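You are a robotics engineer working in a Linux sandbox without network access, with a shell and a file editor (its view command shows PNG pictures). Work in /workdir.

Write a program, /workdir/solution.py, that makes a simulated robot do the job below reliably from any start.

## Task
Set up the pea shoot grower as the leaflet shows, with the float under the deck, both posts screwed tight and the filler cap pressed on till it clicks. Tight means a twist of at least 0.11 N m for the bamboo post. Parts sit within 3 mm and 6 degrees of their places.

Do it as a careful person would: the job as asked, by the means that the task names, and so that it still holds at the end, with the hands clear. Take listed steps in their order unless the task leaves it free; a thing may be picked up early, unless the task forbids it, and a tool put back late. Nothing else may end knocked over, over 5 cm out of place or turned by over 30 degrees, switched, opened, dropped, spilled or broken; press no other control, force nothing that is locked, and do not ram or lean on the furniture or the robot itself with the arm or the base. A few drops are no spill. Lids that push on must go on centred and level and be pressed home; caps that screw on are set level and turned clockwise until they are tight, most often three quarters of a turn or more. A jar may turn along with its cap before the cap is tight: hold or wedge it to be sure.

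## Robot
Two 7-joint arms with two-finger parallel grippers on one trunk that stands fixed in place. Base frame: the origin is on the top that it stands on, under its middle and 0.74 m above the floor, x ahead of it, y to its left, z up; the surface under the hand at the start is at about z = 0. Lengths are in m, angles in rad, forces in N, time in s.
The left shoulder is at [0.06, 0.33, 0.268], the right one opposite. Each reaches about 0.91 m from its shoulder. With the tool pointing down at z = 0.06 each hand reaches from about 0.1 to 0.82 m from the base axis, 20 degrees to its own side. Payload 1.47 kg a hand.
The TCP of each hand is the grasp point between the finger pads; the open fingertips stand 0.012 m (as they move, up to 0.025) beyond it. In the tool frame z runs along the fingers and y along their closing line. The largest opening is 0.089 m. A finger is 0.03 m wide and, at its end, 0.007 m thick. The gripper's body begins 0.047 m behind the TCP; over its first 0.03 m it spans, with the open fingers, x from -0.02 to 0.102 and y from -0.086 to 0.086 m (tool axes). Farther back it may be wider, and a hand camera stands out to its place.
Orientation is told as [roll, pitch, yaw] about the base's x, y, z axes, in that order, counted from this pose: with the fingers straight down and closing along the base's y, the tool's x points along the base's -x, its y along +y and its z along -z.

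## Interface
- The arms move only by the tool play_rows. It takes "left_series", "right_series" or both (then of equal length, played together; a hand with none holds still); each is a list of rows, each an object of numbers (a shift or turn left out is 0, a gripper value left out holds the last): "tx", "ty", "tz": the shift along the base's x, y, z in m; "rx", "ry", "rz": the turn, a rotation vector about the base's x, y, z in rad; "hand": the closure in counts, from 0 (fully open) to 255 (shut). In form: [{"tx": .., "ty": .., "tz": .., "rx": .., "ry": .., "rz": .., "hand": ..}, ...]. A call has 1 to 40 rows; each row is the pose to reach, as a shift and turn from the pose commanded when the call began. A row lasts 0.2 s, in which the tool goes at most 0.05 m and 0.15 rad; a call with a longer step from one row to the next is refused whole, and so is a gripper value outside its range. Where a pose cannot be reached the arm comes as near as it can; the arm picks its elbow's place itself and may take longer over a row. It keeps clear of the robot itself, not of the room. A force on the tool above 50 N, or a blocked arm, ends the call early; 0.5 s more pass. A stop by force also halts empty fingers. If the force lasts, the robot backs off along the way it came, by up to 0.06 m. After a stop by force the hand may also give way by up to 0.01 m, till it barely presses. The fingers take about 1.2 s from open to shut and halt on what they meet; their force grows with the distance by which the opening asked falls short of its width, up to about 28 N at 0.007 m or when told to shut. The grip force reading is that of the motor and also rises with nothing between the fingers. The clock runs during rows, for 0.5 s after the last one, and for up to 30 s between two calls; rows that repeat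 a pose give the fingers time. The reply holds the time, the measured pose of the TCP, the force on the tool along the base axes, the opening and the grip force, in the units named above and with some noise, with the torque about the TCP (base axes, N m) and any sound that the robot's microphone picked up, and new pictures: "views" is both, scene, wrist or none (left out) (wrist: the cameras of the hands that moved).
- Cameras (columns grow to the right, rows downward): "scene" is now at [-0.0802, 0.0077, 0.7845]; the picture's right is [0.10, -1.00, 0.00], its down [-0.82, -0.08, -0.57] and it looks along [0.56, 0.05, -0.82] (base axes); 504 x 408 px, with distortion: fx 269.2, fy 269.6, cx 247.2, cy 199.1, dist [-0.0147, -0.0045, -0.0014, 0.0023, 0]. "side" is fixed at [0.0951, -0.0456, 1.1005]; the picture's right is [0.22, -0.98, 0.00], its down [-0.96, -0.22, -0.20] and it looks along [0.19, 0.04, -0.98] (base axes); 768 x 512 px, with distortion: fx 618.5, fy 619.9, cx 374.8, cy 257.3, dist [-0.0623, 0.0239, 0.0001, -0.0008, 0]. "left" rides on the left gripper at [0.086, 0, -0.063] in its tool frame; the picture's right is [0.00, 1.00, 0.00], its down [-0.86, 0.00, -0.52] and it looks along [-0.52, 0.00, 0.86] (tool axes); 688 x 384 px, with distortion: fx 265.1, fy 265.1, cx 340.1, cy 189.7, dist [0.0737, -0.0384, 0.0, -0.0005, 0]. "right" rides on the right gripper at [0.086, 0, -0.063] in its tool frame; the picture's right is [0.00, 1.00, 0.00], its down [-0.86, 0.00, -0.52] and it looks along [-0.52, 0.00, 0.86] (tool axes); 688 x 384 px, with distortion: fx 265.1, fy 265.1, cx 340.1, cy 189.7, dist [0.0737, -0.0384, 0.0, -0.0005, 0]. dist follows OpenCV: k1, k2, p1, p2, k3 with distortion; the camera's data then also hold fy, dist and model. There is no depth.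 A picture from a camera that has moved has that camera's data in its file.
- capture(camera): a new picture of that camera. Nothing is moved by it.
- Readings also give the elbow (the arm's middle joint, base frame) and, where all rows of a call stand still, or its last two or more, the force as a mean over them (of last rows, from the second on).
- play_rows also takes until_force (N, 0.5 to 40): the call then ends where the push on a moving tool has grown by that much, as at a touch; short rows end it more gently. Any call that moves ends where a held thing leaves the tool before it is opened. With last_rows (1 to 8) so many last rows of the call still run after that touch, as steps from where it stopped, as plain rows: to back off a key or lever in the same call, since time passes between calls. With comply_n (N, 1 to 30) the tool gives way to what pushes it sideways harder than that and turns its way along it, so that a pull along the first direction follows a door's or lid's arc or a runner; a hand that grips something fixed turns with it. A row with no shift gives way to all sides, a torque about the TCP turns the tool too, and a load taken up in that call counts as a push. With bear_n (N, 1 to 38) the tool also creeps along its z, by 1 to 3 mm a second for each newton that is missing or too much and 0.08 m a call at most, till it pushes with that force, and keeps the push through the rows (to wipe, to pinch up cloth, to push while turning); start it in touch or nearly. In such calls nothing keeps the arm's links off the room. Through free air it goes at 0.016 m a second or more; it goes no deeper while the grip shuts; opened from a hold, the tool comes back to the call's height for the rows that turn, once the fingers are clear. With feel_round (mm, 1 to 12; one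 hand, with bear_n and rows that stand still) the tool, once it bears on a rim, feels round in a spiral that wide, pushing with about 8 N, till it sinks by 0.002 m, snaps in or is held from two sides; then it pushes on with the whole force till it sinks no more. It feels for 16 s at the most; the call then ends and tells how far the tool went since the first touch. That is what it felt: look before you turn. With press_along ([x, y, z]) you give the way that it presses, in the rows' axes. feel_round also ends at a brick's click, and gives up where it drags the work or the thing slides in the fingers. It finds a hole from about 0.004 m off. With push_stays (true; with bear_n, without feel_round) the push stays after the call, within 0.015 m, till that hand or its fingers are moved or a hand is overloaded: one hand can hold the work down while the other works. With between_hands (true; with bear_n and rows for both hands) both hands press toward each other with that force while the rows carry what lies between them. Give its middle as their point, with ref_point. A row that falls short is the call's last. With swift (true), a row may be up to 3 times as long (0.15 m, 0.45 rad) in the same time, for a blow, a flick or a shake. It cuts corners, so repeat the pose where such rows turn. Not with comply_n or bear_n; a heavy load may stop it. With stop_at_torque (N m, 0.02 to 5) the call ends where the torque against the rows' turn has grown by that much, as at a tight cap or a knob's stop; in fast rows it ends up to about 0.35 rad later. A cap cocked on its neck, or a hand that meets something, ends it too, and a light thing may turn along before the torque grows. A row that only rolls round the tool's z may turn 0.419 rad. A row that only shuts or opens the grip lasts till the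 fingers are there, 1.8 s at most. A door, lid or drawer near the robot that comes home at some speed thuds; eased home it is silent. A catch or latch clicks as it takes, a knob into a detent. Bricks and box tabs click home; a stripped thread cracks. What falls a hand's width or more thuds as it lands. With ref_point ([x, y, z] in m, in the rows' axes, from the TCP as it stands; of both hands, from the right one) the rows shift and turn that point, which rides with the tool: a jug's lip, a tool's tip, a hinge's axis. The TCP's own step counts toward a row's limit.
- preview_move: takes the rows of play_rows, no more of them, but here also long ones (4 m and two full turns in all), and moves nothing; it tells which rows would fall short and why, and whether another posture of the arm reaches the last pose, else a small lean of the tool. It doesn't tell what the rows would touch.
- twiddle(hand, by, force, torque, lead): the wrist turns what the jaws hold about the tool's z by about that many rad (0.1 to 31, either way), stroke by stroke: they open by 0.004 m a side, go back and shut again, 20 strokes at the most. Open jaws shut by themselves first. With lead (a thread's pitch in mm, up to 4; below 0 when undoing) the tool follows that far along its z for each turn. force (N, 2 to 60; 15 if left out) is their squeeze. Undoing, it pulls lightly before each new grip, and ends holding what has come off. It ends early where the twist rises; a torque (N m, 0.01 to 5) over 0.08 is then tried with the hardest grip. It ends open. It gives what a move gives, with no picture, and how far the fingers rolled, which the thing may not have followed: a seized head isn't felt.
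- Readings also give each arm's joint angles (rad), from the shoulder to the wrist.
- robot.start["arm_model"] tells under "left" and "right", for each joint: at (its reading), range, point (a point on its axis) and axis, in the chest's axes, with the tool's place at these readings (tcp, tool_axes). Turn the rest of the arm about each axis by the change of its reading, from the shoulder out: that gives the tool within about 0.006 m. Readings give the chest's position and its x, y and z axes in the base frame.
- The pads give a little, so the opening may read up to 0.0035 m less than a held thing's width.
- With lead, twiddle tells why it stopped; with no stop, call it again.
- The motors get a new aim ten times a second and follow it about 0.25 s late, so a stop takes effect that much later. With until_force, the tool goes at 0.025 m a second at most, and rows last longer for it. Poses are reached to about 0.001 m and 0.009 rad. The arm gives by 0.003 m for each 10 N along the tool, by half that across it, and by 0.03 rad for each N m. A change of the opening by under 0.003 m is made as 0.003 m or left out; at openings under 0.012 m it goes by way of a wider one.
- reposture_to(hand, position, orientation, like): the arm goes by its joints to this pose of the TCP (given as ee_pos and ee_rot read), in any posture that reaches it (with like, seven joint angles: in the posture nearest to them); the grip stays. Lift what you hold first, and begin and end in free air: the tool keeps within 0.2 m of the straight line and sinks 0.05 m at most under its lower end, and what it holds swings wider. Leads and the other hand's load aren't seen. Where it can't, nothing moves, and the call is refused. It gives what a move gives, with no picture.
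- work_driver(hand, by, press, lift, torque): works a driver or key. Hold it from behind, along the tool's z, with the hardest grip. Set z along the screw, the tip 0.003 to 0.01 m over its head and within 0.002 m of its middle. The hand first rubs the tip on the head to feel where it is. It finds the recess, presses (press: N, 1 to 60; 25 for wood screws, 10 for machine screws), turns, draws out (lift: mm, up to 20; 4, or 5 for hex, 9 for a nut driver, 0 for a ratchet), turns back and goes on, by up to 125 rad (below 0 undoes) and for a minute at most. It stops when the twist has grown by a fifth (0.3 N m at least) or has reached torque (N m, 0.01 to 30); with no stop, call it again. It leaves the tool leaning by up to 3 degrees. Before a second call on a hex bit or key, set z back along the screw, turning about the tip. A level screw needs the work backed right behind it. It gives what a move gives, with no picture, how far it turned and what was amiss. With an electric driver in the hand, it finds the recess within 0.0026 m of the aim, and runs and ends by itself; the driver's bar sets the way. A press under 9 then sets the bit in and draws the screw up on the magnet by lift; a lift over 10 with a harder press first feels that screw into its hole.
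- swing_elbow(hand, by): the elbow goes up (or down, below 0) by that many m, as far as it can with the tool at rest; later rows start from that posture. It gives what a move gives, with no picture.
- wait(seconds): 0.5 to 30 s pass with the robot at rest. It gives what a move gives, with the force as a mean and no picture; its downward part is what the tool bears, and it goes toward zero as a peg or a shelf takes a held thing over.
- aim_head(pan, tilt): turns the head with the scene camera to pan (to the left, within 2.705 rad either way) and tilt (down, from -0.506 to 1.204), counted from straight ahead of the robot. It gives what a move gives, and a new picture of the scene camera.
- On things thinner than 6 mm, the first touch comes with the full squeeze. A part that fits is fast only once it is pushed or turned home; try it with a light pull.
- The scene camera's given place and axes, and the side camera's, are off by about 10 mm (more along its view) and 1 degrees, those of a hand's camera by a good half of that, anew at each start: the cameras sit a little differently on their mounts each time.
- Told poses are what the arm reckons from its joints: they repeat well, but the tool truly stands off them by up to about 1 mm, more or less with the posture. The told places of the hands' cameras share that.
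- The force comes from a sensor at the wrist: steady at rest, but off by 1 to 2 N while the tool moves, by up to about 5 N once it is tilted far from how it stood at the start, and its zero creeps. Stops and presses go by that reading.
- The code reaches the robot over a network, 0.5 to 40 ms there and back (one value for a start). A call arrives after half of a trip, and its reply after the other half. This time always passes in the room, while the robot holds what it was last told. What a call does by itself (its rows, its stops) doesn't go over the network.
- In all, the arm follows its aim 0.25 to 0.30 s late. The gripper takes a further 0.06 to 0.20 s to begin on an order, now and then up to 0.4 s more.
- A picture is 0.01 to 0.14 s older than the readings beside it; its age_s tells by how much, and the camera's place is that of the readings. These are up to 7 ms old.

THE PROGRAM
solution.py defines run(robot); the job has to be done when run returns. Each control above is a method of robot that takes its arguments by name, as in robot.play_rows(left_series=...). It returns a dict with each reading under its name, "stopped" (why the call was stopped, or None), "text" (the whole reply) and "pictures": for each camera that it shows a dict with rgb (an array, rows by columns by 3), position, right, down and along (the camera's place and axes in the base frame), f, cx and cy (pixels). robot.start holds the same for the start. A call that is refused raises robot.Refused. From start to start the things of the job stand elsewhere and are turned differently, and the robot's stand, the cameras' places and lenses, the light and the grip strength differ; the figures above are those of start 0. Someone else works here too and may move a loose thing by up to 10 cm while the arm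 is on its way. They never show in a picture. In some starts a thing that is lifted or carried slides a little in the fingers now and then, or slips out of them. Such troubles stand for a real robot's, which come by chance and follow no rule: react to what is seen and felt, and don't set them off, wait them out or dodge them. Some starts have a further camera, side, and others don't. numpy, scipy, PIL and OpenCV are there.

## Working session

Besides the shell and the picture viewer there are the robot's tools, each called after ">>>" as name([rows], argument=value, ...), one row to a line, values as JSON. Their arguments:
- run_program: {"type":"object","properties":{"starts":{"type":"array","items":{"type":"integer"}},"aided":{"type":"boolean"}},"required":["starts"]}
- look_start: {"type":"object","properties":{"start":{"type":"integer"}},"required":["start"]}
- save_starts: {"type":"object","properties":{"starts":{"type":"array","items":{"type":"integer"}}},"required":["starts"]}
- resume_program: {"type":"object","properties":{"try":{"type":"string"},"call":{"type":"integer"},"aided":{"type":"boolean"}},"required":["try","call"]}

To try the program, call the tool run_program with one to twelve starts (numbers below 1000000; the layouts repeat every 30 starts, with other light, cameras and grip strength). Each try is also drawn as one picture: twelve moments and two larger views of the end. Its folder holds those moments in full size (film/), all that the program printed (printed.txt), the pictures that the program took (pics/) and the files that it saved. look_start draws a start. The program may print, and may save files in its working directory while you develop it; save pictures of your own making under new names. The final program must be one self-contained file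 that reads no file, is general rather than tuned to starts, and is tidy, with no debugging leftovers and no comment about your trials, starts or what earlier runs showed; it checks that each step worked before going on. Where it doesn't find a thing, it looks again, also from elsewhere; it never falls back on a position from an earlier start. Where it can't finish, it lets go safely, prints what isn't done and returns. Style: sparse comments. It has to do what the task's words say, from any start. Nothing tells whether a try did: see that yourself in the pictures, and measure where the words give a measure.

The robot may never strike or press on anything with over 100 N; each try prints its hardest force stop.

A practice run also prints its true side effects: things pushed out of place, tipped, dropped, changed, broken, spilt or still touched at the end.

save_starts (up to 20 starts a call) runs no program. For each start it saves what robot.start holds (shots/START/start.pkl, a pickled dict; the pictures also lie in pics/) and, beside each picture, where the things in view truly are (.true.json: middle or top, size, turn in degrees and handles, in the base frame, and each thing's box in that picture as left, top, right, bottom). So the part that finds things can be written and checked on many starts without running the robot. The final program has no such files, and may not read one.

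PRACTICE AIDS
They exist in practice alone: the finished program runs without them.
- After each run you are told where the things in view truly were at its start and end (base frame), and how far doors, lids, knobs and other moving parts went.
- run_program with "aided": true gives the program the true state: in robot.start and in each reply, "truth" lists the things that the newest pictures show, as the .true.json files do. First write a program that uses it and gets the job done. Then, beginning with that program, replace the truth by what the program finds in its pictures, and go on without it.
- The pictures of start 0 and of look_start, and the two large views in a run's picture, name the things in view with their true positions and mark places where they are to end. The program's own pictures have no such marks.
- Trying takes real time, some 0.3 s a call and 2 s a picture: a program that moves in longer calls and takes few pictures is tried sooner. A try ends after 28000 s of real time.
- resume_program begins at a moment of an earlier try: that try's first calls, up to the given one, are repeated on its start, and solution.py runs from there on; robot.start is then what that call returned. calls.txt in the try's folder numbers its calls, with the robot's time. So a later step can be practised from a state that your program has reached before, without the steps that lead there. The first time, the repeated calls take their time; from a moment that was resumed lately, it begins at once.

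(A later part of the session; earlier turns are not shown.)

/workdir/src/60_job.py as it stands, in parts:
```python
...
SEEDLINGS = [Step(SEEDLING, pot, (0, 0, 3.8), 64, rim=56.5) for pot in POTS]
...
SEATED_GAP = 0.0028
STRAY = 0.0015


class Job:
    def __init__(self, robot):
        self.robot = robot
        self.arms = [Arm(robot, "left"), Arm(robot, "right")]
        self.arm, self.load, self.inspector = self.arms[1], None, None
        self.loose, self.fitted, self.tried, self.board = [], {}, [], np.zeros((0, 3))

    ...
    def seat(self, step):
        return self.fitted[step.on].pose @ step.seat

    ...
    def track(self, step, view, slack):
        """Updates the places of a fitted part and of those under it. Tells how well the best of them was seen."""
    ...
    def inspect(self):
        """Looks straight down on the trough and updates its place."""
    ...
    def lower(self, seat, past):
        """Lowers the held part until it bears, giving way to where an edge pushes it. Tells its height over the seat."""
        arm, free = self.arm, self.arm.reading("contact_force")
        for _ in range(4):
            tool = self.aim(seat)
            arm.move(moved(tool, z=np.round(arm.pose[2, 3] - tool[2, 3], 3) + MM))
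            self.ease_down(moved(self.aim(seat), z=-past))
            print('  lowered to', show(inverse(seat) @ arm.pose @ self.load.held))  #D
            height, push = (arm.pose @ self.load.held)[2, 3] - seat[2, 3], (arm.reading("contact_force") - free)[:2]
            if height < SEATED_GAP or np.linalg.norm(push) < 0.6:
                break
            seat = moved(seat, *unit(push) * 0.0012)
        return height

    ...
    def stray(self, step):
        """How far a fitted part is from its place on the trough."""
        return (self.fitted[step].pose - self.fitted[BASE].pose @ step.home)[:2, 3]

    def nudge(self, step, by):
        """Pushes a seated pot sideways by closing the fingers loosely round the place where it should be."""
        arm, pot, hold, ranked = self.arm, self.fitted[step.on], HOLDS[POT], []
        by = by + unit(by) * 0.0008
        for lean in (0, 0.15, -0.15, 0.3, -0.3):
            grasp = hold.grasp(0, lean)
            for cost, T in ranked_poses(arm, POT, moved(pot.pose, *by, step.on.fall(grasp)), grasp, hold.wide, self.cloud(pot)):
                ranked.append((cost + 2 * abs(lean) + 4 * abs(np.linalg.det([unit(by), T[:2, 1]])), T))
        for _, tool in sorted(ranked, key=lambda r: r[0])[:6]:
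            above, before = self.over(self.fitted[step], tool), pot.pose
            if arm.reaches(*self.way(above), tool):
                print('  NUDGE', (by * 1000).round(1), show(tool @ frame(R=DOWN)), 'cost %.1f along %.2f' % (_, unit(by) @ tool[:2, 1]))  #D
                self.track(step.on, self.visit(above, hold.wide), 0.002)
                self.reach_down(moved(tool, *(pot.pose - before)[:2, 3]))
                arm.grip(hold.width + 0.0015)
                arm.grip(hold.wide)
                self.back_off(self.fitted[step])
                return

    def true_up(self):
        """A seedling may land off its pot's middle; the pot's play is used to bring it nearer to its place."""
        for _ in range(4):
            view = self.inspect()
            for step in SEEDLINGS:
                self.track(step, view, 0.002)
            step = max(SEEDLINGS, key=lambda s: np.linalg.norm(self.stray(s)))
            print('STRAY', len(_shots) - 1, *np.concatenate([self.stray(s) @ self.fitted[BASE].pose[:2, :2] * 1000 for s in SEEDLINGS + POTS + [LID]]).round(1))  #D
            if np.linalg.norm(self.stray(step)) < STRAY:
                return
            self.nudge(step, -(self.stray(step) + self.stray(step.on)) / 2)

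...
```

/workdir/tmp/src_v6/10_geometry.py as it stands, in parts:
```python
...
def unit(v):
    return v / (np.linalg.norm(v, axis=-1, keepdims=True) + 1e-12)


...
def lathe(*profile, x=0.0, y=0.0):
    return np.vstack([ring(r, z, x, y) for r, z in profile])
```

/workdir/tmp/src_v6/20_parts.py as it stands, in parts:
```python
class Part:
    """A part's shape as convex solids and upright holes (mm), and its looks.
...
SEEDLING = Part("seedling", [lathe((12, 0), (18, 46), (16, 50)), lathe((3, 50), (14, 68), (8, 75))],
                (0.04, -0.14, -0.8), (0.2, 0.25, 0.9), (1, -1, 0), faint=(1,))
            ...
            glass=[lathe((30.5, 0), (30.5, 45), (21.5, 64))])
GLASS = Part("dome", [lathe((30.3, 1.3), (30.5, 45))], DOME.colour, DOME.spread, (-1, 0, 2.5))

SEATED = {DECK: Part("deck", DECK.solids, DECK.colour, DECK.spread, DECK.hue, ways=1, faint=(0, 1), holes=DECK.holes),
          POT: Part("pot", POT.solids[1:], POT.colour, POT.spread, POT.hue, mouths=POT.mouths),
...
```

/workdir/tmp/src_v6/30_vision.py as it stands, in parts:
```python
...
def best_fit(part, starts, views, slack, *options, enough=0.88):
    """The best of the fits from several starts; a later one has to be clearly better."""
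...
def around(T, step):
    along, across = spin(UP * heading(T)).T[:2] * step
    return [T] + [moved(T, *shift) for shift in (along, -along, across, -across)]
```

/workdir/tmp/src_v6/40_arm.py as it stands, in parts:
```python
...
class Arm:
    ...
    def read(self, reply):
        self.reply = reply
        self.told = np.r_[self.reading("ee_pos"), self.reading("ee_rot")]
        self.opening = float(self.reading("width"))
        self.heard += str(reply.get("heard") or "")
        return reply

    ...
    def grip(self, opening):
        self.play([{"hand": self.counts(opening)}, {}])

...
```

```bash
cd /workdir && python3 - <<'E'
p='src/60_job.py'; s=open(p).read()
s=s.replace("by = by + unit(by) * 0.0008","by = by + unit(by) * 0.0011").replace("arm.grip(hold.width + 0.0015)","arm.grip(hold.width + 0.0007)")
s=s.replace('''        for _ in range(4):
            view = self.inspect()
            for step in SEEDLINGS:
                self.track(step, view, 0.002)
''','''        while self.nudges < 4:
            view = self.inspect()
            for step in SEEDLINGS:
                self.track(step.on, view, 0.002)
                starts, slack = around(self.seat(step), 0.0015), [0.002, 0.002, 0, 0, 0, 0]
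                self.fitted[step].pose = best_fit(PLUG, starts, [view], slack, (2, 2, 2), enough=1)[0]
''')
s=s.replace('''            if np.linalg.norm(self.stray(step)) < STRAY:
                return
''','''            if np.linalg.norm(self.stray(step)) < 0.002:
                return
            self.nudges += 1
''')
s=s.replace("STRAY = 0.0015\n","")
s=s.replace("self.arm, self.load, self.inspector = self.arms[1], None, None","self.arm, self.load, self.inspector, self.nudges = self.arms[1], None, None, 0")
open(p,'w').write(s)
p='src/20_parts.py'; s=open(p).read()
s=s.replace('''DOME.spread, (-1, 0, 2.5))
''','''DOME.spread, (-1, 0, 2.5))
PLUG = Part("seedling", [lathe((18, 46), (18, 46.1))], SEEDLING.colour, SEEDLING.spread, (1, -0.2, -0.2), mouths=[(0, 0, 16.4, 50, 50)])
''')
open(p,'w').write(s)
E
python3 dev/build.py; cat dev/part.sh dev/cond.sh; bash dev/part.sh 035_start125 'deck' 70 | bash dev/cond.sh | cut -c1-170 | grep -v 'track\|view\|cand' | head -60
```

```text
#!/bin/bash
# part.sh RUN 'step name' [lines]
awk -v k="== $2" '/^== /{f=($0==k)} f' runs/$1/log.txt | grep -v -E "^  view|cand|STATE|^    |loose" | sed -E "s/ j \[[^]]*\]//; s/M \[[^]]*\]//; s/play_rows //; s/_series': / /; s/\{'stopped': .stopped in row ([0-9]+) \([a-z ]*\): (.{22}).*/STOP \1 \2/; s/, 'views': 'wrist'//; s/ \| yaw/ y/; s/'until_force': /uf/; s/[{}']//g" | cut -c1-150 | head -${3:-60}
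#!/bin/bash
grep -v -E "cand|STATE|^    [a-z]* ?[a-z]* \[.*tilt 0.00,0.00\]$|^  view|track (trough|deck)|loose|preview" | sed -E "s/ j \[[^]]*\]//; s/M \[[^]]*\]//; s/play_rows //; s/_series': / /; s/\{'stopped': .stopped in row ([0-9]+) \([a-z ]*\): (.{22}).*/STOP \1 \2/; s/, 'views': 'wrist'//; s/ \| yaw/ y/; s/'until_force': /uf/; s/[{}']//g" | cut -c1-140
== deck
  plan 0.52 left [424.6 384.3 57.6 y -141.8 tilt 6.73,5.29] [301.3 22.2 100.3 y -98.3 tilt 1.24,8.47]
#39 t109 left 23 -> [0.4191, 0.3467, 0.1022] [0.002, -0.076, -2.826] F [-0.2, -0.1, 0.1]  w 0.0359 0.1 
#40 t110 left 5 -> [0.4233, 0.3848, 0.0927] [-0.001, -0.152, -2.474] F [-0.45, 0.07, -0.12]  w 0.0359 0.0 
  close look [453.0 343.9 21.2 y -89.9 tilt 0.60,-0.06] share 0.92 colour 0.74 moved 0.2
#41 t111 left 1 -> [0.4236, 0.3849, 0.0803] [-0.007, -0.161, -2.475] F [-0.5, 0.0, 0.1]  w 0.0359 0.1 
#42 t113 left 6, uf4 -> [0.4235, 0.3848, 0.0576] [-0.007, -0.159, -2.475] F [-0.4, 0.0, 0.1]  w 0.0359 0.0 
#43 t114 left 2 -> [0.4234, 0.3848, 0.0576] [-0.007, -0.159, -2.475] F [-0.34, -0.08, 0.18]  w 0.0237 27.8 
#44 t119 left 21 -> [0.3008, 0.0231, 0.1354] [-0.002, -0.157, -1.714] F [0.18, -0.34, -1.39]  w 0.0237 27.8 
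  in hand [-0.1  0.6 -0.5] [ 0.5  0.4 -0.2] share 0.77
#45 t121 left 1 -> [0.3, 0.0222, 0.1368] [-0.016, -0.15, -1.71] F [0.1, -0.2, -1.5]  w 0.0237 28.2 
#46 t126 left 28, uf3.5 -> [0.2999, 0.0217, 0.1043] [0.002, -0.161, -1.71] F [-0.3, -0.4, 0.2]  w 0.0237 27.5 STOP 25 the force on the tool 
  lowered to [0.5 -0.1 3.5 y 0.4 tilt -0.77,-0.23]
#47 t128 left 6 -> [0.2998, 0.0218, 0.1353] [-0.007, -0.162, -1.717] F [0.06, -0.09, -1.62]  w 0.0237 28.0 
  in hand [-0.   0.   0.2] [ 0.9 -1.2 -0.4] share 0.77
#48 t129 left 1 -> [0.3007, 0.0206, 0.136] [-0.019, -0.133, -1.707] F [-0.1, -0.1, -1.6]  w 0.0237 27.7 
#49 t135 left 27, uf3.5 -> [0.3003, 0.0214, 0.1043] [-0.019, -0.138, -1.704] F [-0.4, 0.4, 0.6]  w 0.0241 27.7 STOP 24 the force on the tool
  lowered to [-0.6 0.2 3.4 y 0.2 tilt -0.41,-0.04]
#50 t135 left 1 -> [0.3011, 0.0207, 0.1056] [-0.031, -0.136, -1.71] F [0.3, -0.2, -0.1]  w 0.0241 27.5 
#51 t137 left 7, uf3.5 -> [0.3008, 0.0211, 0.1038] [-0.028, -0.136, -1.709] F [0.3, 0.1, 0.1]  w 0.0241 27.8 STOP 4 the force on the tool 
  lowered to [1.0 0.1 2.4 y -0.2 tilt 0.06,0.19]
#52 t138 left 3 -> [0.301, 0.021, 0.1041] [-0.03, -0.14, -1.709] F [-0.18, 0.25, 0.23]  w 0.0241 27.6 
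  in hand [-0.2  0.2  0.5] [ 1.1 -1.7 -0.5] share 0.84
  highest 9.1
#53 t140 left 6 -> [0.3004, 0.0205, 0.1353] [-0.038, -0.138, -1.707] F [-0.02, 0.1, -1.6]  w 0.0241 27.9 
  in hand [-0.1  0.   0.2] [ 1.6 -1.4 -0.4] share 0.77
#54 t142 left 1 -> [0.2998, 0.023, 0.1358] [-0.049, -0.106, -1.697] F [-0.1, 0.0, -1.3]  w 0.0241 27.8 
#55 t147 left 27, uf3.5 -> [0.2993, 0.0232, 0.1066] [-0.056, -0.117, -1.693] F [0.0, 0.0, -0.3]  w 0.0237 27.8 STOP 23 the force on the tool
  lowered to [-0.2 0.6 5.3 y 0.1 tilt -0.14,0.36]
#56 t148 left 5 -> [0.2992, 0.0226, 0.1351] [-0.058, -0.119, -1.695] F [-0.21, 0.09, -1.33]  w 0.0237 27.9 
  in hand [ 0.1 -0.1 -0.6] [-0.9  1.7 -0.7] share 0.75
#57 t150 left 1 -> [0.3017, 0.0236, 0.1364] [-0.045, -0.138, -1.689] F [-0.1, -0.1, -1.5]  w 0.0237 27.5 
#58 t155 left 27, uf3.5 -> [0.3001, 0.0233, 0.1036] [-0.03, -0.143, -1.688] F [1.2, -1.1, -1.6]  w 0.0241 28.1 STOP 24 the force on the tool
  lowered to [-0.6 -0.5 2.3 y -0.1 tilt -0.36,-0.24]
#59 t156 left 3 -> [0.3001, 0.0233, 0.104] [-0.031, -0.143, -1.688] F [0.73, -0.63, -1.69]  w 0.0241 28.0 
  in hand [-0.1  0.3  0.9] [ 1.4  2.7 -1.1] share 0.80
  highest 8.1
#60 t159 left 6 -> [0.3005, 0.024, 0.1349] [-0.033, -0.143, -1.688] F [-0.08, 0.0, -1.6]  w 0.0237 27.6 
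  in hand [0.1 0.1 0.3] [ 0.9  3.2 -1.8] share 0.74
#61 t161 left 3 -> [0.2992, 0.0227, 0.136] [-0.045, -0.196, -1.655] F [0.07, -0.14, -1.72]  w 0.0237 27.5 
  in hand [ 0.1 -0.1 -0.3] [ 0.1  0.2 -0.1] share 0.75
#62 t162 left 1 -> [0.299, 0.0215, 0.1367] [-0.063, -0.197, -1.644] F [0.0, -0.1, -1.6]  w 0.0237 27.8 
#63 t167 left 27, uf3.5 -> [0.2993, 0.0221, 0.1083] [-0.058, -0.194, -1.653] F [0.1, 0.2, 0.1]  w 0.0237 28.0 STOP 22 the force on the tool 
  lowered to [0.3 -0.2 6.3 y -0.2 tilt 0.35,-0.08]
#64 t169 left 5 -> [0.2995, 0.0222, 0.1362] [-0.056, -0.194, -1.655] F [-0.06, -0.01, -1.65]  w 0.0237 28.0 
deck: it does not go onto its seat
#65 t173 left 18 -> [0.4223, 0.385, 0.0824] [-0.009, -0.159, -2.472] F [-0.5, -0.1, -1.3]  w 0.0237 27.7 
#66 t177 left 18, uf3.5 -> [0.4239, 0.3852, 0.0575] [-0.009, -0.159, -2.479] F [-0.5, -0.1, 0.9]  w 0.0237 28.1 
#67 t178 left 2 -> [0.4237, 0.3851, 0.0563] [-0.005, -0.152, -2.48] F [-0.44, -0.1, 0.36]  w 0.03 0.1 
#68 t180 left 6 -> [0.4238, 0.385, 0.1078] [-0.004, -0.152, -2.48] F [-0.48, -0.1, -0.26]  w 0.03 0.0 
#69 t182 left 10 -> [0.3993, 0.3296, 0.2808] [-0.003, -0.005, 2.901] F [-0.14, -0.21, 0.04]  w 0.0888 0.1 
#70 t186 left 14 -> [0.3291, 0.3306, 0.2797] [0.004, 0.398, 1.569] F [0.37, -0.32, -1.42]  w 0.0888 0.1 
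#72 t194 left 11 -> [0.3811, 0.0448, 0.1742] [0.004, 0.497, 0.761] F [-1.13, -0.73, -0.75]  w 0.0888 0.1 
  plan 1.28 left [425.5 384.1 57.9 y 33.8 tilt 7.12,4.76] [301.1 22.3 100.1 y 81.6 tilt 1.25,8.47]
#74 t197 left 11 -> [0.4247, 0.3848, 0.0927] [0.0, 0.152, 0.586] F [-0.24, 0.4, -0.49]  w 0.0359 0.0 
  close look [450.7 342.4 21.7 y -94.3 tilt -0.37,0.00] share 0.91 colour 0.74 moved 0.6
#75 t198 left 1 -> [0.4245, 0.3852, 0.0808] [-0.003, 0.147, 0.593] F [-0.2, 0.1, -0.1]  w 0.0359 0.1 
#76 t200 left 6, uf4 -> [0.425, 0.3857, 0.0565] [-0.003, 0.145, 0.593] F [-0.6, 0.1, 0.0]  w 0.0359 0.0 
#77 t201 left 2 -> [0.4251, 0.3858, 0.0565] [0.002, 0.143, 0.595] F [-0.38, 0.21, -0.25]  w 0.0237 28.0 
#78 t206 left 21 -> [0.3002, 0.0234, 0.1358] [-0.003, 0.147, 1.424] F [0.25, -0.11, -1.69]  w 0.0237 27.7 
```

```bash
cd /workdir && bash dev/part.sh 035_start107 'post' 90 | bash dev/cond.sh | cut -c1-170 | grep -v 'view\|cand' | head -60
```

```text
== post
  plan 0.31 left [250.3 394.4 120.7 y -165.0 tilt 8.27,2.22] [441.3 -65.5 188.6 y 128.6 tilt 5.35,-6.69]
#69 t172 left 12 -> [0.2482, 0.3943, 0.184] [-0.002, -0.154, -2.88] F [-0.16, 0.49, -0.59]  w 0.0359 0.0 
  close look [247.7 392.7 4.2 y 0.0 tilt 0.00,0.00] share 0.96 colour 0.55 moved 1.1
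#70 t173 left 1 -> [0.2494, 0.3933, 0.1729] [-0.002, -0.154, -2.88] F [-0.2, -0.3, -0.5]  w 0.0359 0.1 
#71 t176 left 14, uf4 -> [0.249, 0.3935, 0.1207] [-0.002, -0.155, -2.88] F [0.1, -0.2, -0.5]  w 0.0359 0.0 
#72 t178 left 2 -> [0.249, 0.3935, 0.1207] [-0.002, -0.155, -2.88] F [0.18, -0.26, -0.53]  w 0.022 28.1 
#73 t184 left 27 -> [0.4397, -0.0652, 0.2151] [-0.002, -0.143, 2.248] F [0.19, -0.19, -0.91]  w 0.022 27.5 
  in hand [-0.   0.   0.1] [-0.2  0.  -0. ] share 0.65
#74 t185 left 1 -> [0.4398, -0.0643, 0.2159] [0.002, -0.155, 2.248] F [-0.1, -0.2, -1.0]  w 0.022 28.2 
#75 t187 left 19, uf3.5 -> [0.4401, -0.0645, 0.202] [0.002, -0.155, 2.248] F [0.2, -0.5, -0.5]  w 0.022 28.1 STOP 11 the force on the tool 
  lowered to [-0.3 -0.0 9.0 y 105.3 tilt -0.01,-0.04]
#76 t189 left 4 -> [0.4398, -0.0647, 0.2152] [0.0, -0.154, 2.248] F [-0.11, -0.28, -0.78]  w 0.022 28.1 
  in hand [-0.   0.2 -0.1] [0.2 0.  0. ] share 0.63
#77 t190 left 1 -> [0.4381, -0.0643, 0.2165] [0.0, -0.155, 2.248] F [0.1, -0.3, -1.0]  w 0.022 28.1 
#78 t192 left 19, uf3.5 -> [0.4396, -0.0638, 0.2019] [0.0, -0.152, 2.25] F [3.9, -1.6, -2.8]  w 0.0217 28.4 STOP 11 the force on the tool 
  lowered to [-1.7 -0.3 8.7 y 105.4 tilt -0.05,-0.21]
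#79 t193 left 1 -> [0.4392, -0.0646, 0.2025] [-0.002, -0.152, 2.25] F [5.8, -2.2, -4.0]  w 0.0217 27.8 
#80 t194 left 10, uf3.5 -> [0.4379, -0.0648, 0.2022] [-0.003, -0.156, 2.25] F [1.3, 0.7, -0.1]  w 0.0217 28.1 STOP 4 the force on the tool 
  lowered to [1.1 -0.7 9.0 y 105.4 tilt -0.02,0.08]
#81 t195 left 1 -> [0.4388, -0.0648, 0.2028] [0.0, -0.157, 2.248] F [0.3, 0.3, -1.0]  w 0.0217 28.2 
#82 t196 left 11, uf3.5 -> [0.4401, -0.0656, 0.2022] [0.002, -0.155, 2.248] F [0.0, -0.1, -0.4]  w 0.0217 28.1 STOP 4 the force on the tool 
  lowered to [0.6 1.4 9.0 y 105.3 tilt -0.23,-0.12]
#83 t198 left 4 -> [0.439, -0.0655, 0.2154] [0.0, -0.155, 2.248] F [0.12, -0.28, -0.93]  w 0.0217 27.8 
  in hand [-0.   0.  -0.1] [-0.2  0.   0. ] share 0.62
#84 t199 left 1 -> [0.4411, -0.0643, 0.2161] [0.0, -0.155, 2.248] F [0.1, -0.1, -1.3]  w 0.0217 27.8 
#85 t202 left 19, uf3.5 -> [0.4407, -0.0643, 0.2022] [0.002, -0.155, 2.248] F [-0.7, -0.5, -0.2]  w 0.0217 28.0 STOP 12 the force on the too
  lowered to [0.3 -0.0 9.0 y 105.4 tilt -0.05,-0.10]
#86 t202 left 1 -> [0.4406, -0.0643, 0.2022] [0.002, -0.155, 2.248] F [0.2, -0.7, -2.8]  w 0.0217 28.4 
#87 t204 left 10, uf3.5 -> [0.4406, -0.0644, 0.2022] [0.002, -0.155, 2.248] F [-0.2, 0.1, -0.5]  w 0.0217 28.2 STOP 4 the force on the tool 
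  lowered to [-0.8 -0.2 9.0 y 105.4 tilt -0.05,-0.10]
#88 t205 left 4 -> [0.4404, -0.064, 0.2158] [0.0, -0.155, 2.248] F [0.01, -0.15, -0.65]  w 0.0217 28.0 
  in hand [-0.   0.1 -0.1] [0. 0. 0.] share 0.64
#89 t206 left 1 -> [0.4395, -0.0661, 0.2165] [0.0, -0.155, 2.248] F [0.1, 0.0, -0.9]  w 0.0217 27.5 
#90 t209 left 19, uf3.5 -> [0.4403, -0.0666, 0.2022] [0.002, -0.152, 2.248] F [0.8, -0.2, -0.4]  w 0.0217 28.5 STOP 12 the force on the tool
  lowered to [-0.6 1.2 8.9 y 105.3 tilt 0.01,-0.28]
#91 t210 left 1 -> [0.44, -0.0657, 0.2025] [0.002, -0.15, 2.248] F [4.0, -3.3, -3.0]  w 0.0217 27.9 
#92 t211 left 10, uf3.5 -> [0.4401, -0.0661, 0.2022] [0.002, -0.15, 2.248] F [2.0, -2.4, -0.8]  w 0.0217 28.4 STOP 4 the force on the tool 
  lowered to [0.6 0.7 8.9 y 105.3 tilt 0.07,-0.38]
#93 t212 left 1 -> [0.4406, -0.0667, 0.2022] [0.003, -0.166, 2.246] F [-1.5, -0.2, -1.8]  w 0.0217 27.7 
#94 t213 left 10, uf3.5 -> [0.4407, -0.0667, 0.2022] [0.003, -0.169, 2.245] F [-1.2, -0.3, -1.3]  w 0.0217 27.5 STOP 3 the force on the tool
  lowered to [2.0 -1.5 9.0 y 105.2 tilt -0.53,0.53]
#95 t214 left 1 -> [0.4406, -0.0666, 0.2022] [0.002, -0.161, 2.245] F [-2.4, 0.1, -2.0]  w 0.0217 28.3 
#96 t215 left 10, uf3.5 -> [0.4405, -0.0665, 0.2022] [0.002, -0.159, 2.245] F [-1.0, 0.1, -0.6]  w 0.0217 28.0 STOP 3 the force on the tool 
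  lowered to [0.3 -0.6 9.0 y 105.2 tilt -0.19,0.06]
#97 t216 left 4 -> [0.4413, -0.0662, 0.2161] [0.0, -0.156, 2.246] F [0.14, -0.1, -1.0]  w 0.0217 28.0 
  in hand [ 0.   0.1 -0. ] [ 0.1 -0.  -0. ] share 0.63
#98 t217 left 1 -> [0.4389, -0.0631, 0.2164] [0.0, -0.157, 2.246] F [0.1, -0.3, -1.0]  w 0.0217 27.5 
#99 t219 left 19, uf3.5 -> [0.4393, -0.0632, 0.2123] [0.0, -0.156, 2.246] F [0.0, -0.1, -0.5]  w 0.0217 27.5 STOP 6 the force on the tool 
  lowered to [0.0 -0.1 19.2 y 105.2 tilt -0.08,-0.06]
#100 t220 left 3 -> [0.4401, -0.0632, 0.2161] [0.0, -0.157, 2.246] F [-0.22, -0.03, -1.11]  w 0.0217 27.9 
post: it does not go onto its seat
#101 t225 left 23 -> [0.2483, 0.3935, 0.1462] [-0.004, -0.152, -2.875] F [0.0, 0.0, -1.2]  w 0.0217 28.1 
#102 t228 left 18, uf3.5 -> [0.2492, 0.3937, 0.1307] [-0.004, -0.154, -2.876] F [0.1, -0.3, -0.8]  w 0.0217 28.0 STOP 13 the force on the to
#103 t230 left 2 -> [0.2492, 0.3937, 0.1307] [-0.004, -0.154, -2.876] F [0.02, -0.16, -0.87]  w 0.0304 0.0 
#104 t232 left 8 -> [0.2488, 0.3939, 0.2101] [-0.004, -0.154, -2.876] F [-0.24, -0.28, -0.75]  w 0.0304 0.1 
#105 t234 left 7 -> [0.3991, 0.3301, 0.2802] [0.002, 0.0, 2.896] F [0.44, -0.49, -0.78]  w 0.0887 0.0 
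#106 t237 left 14 -> [0.3286, 0.3311, 0.2796] [0.002, 0.401, 1.57] F [0.03, -0.3, -1.08]  w 0.0887 0.1 
#108 t242 left 10 -> [0.3215, 0.0381, 0.1736] [-0.003, 0.495, 1.719] F [0.55, -1.0, -1.04]  w 0.0887 0.0 
  plan 0.34 left [249.2 395.7 120.6 y -120.0 tilt 4.28,7.42] [442.8 -64.2 188.3 y 173.6 tilt 8.51,-0.95]
```

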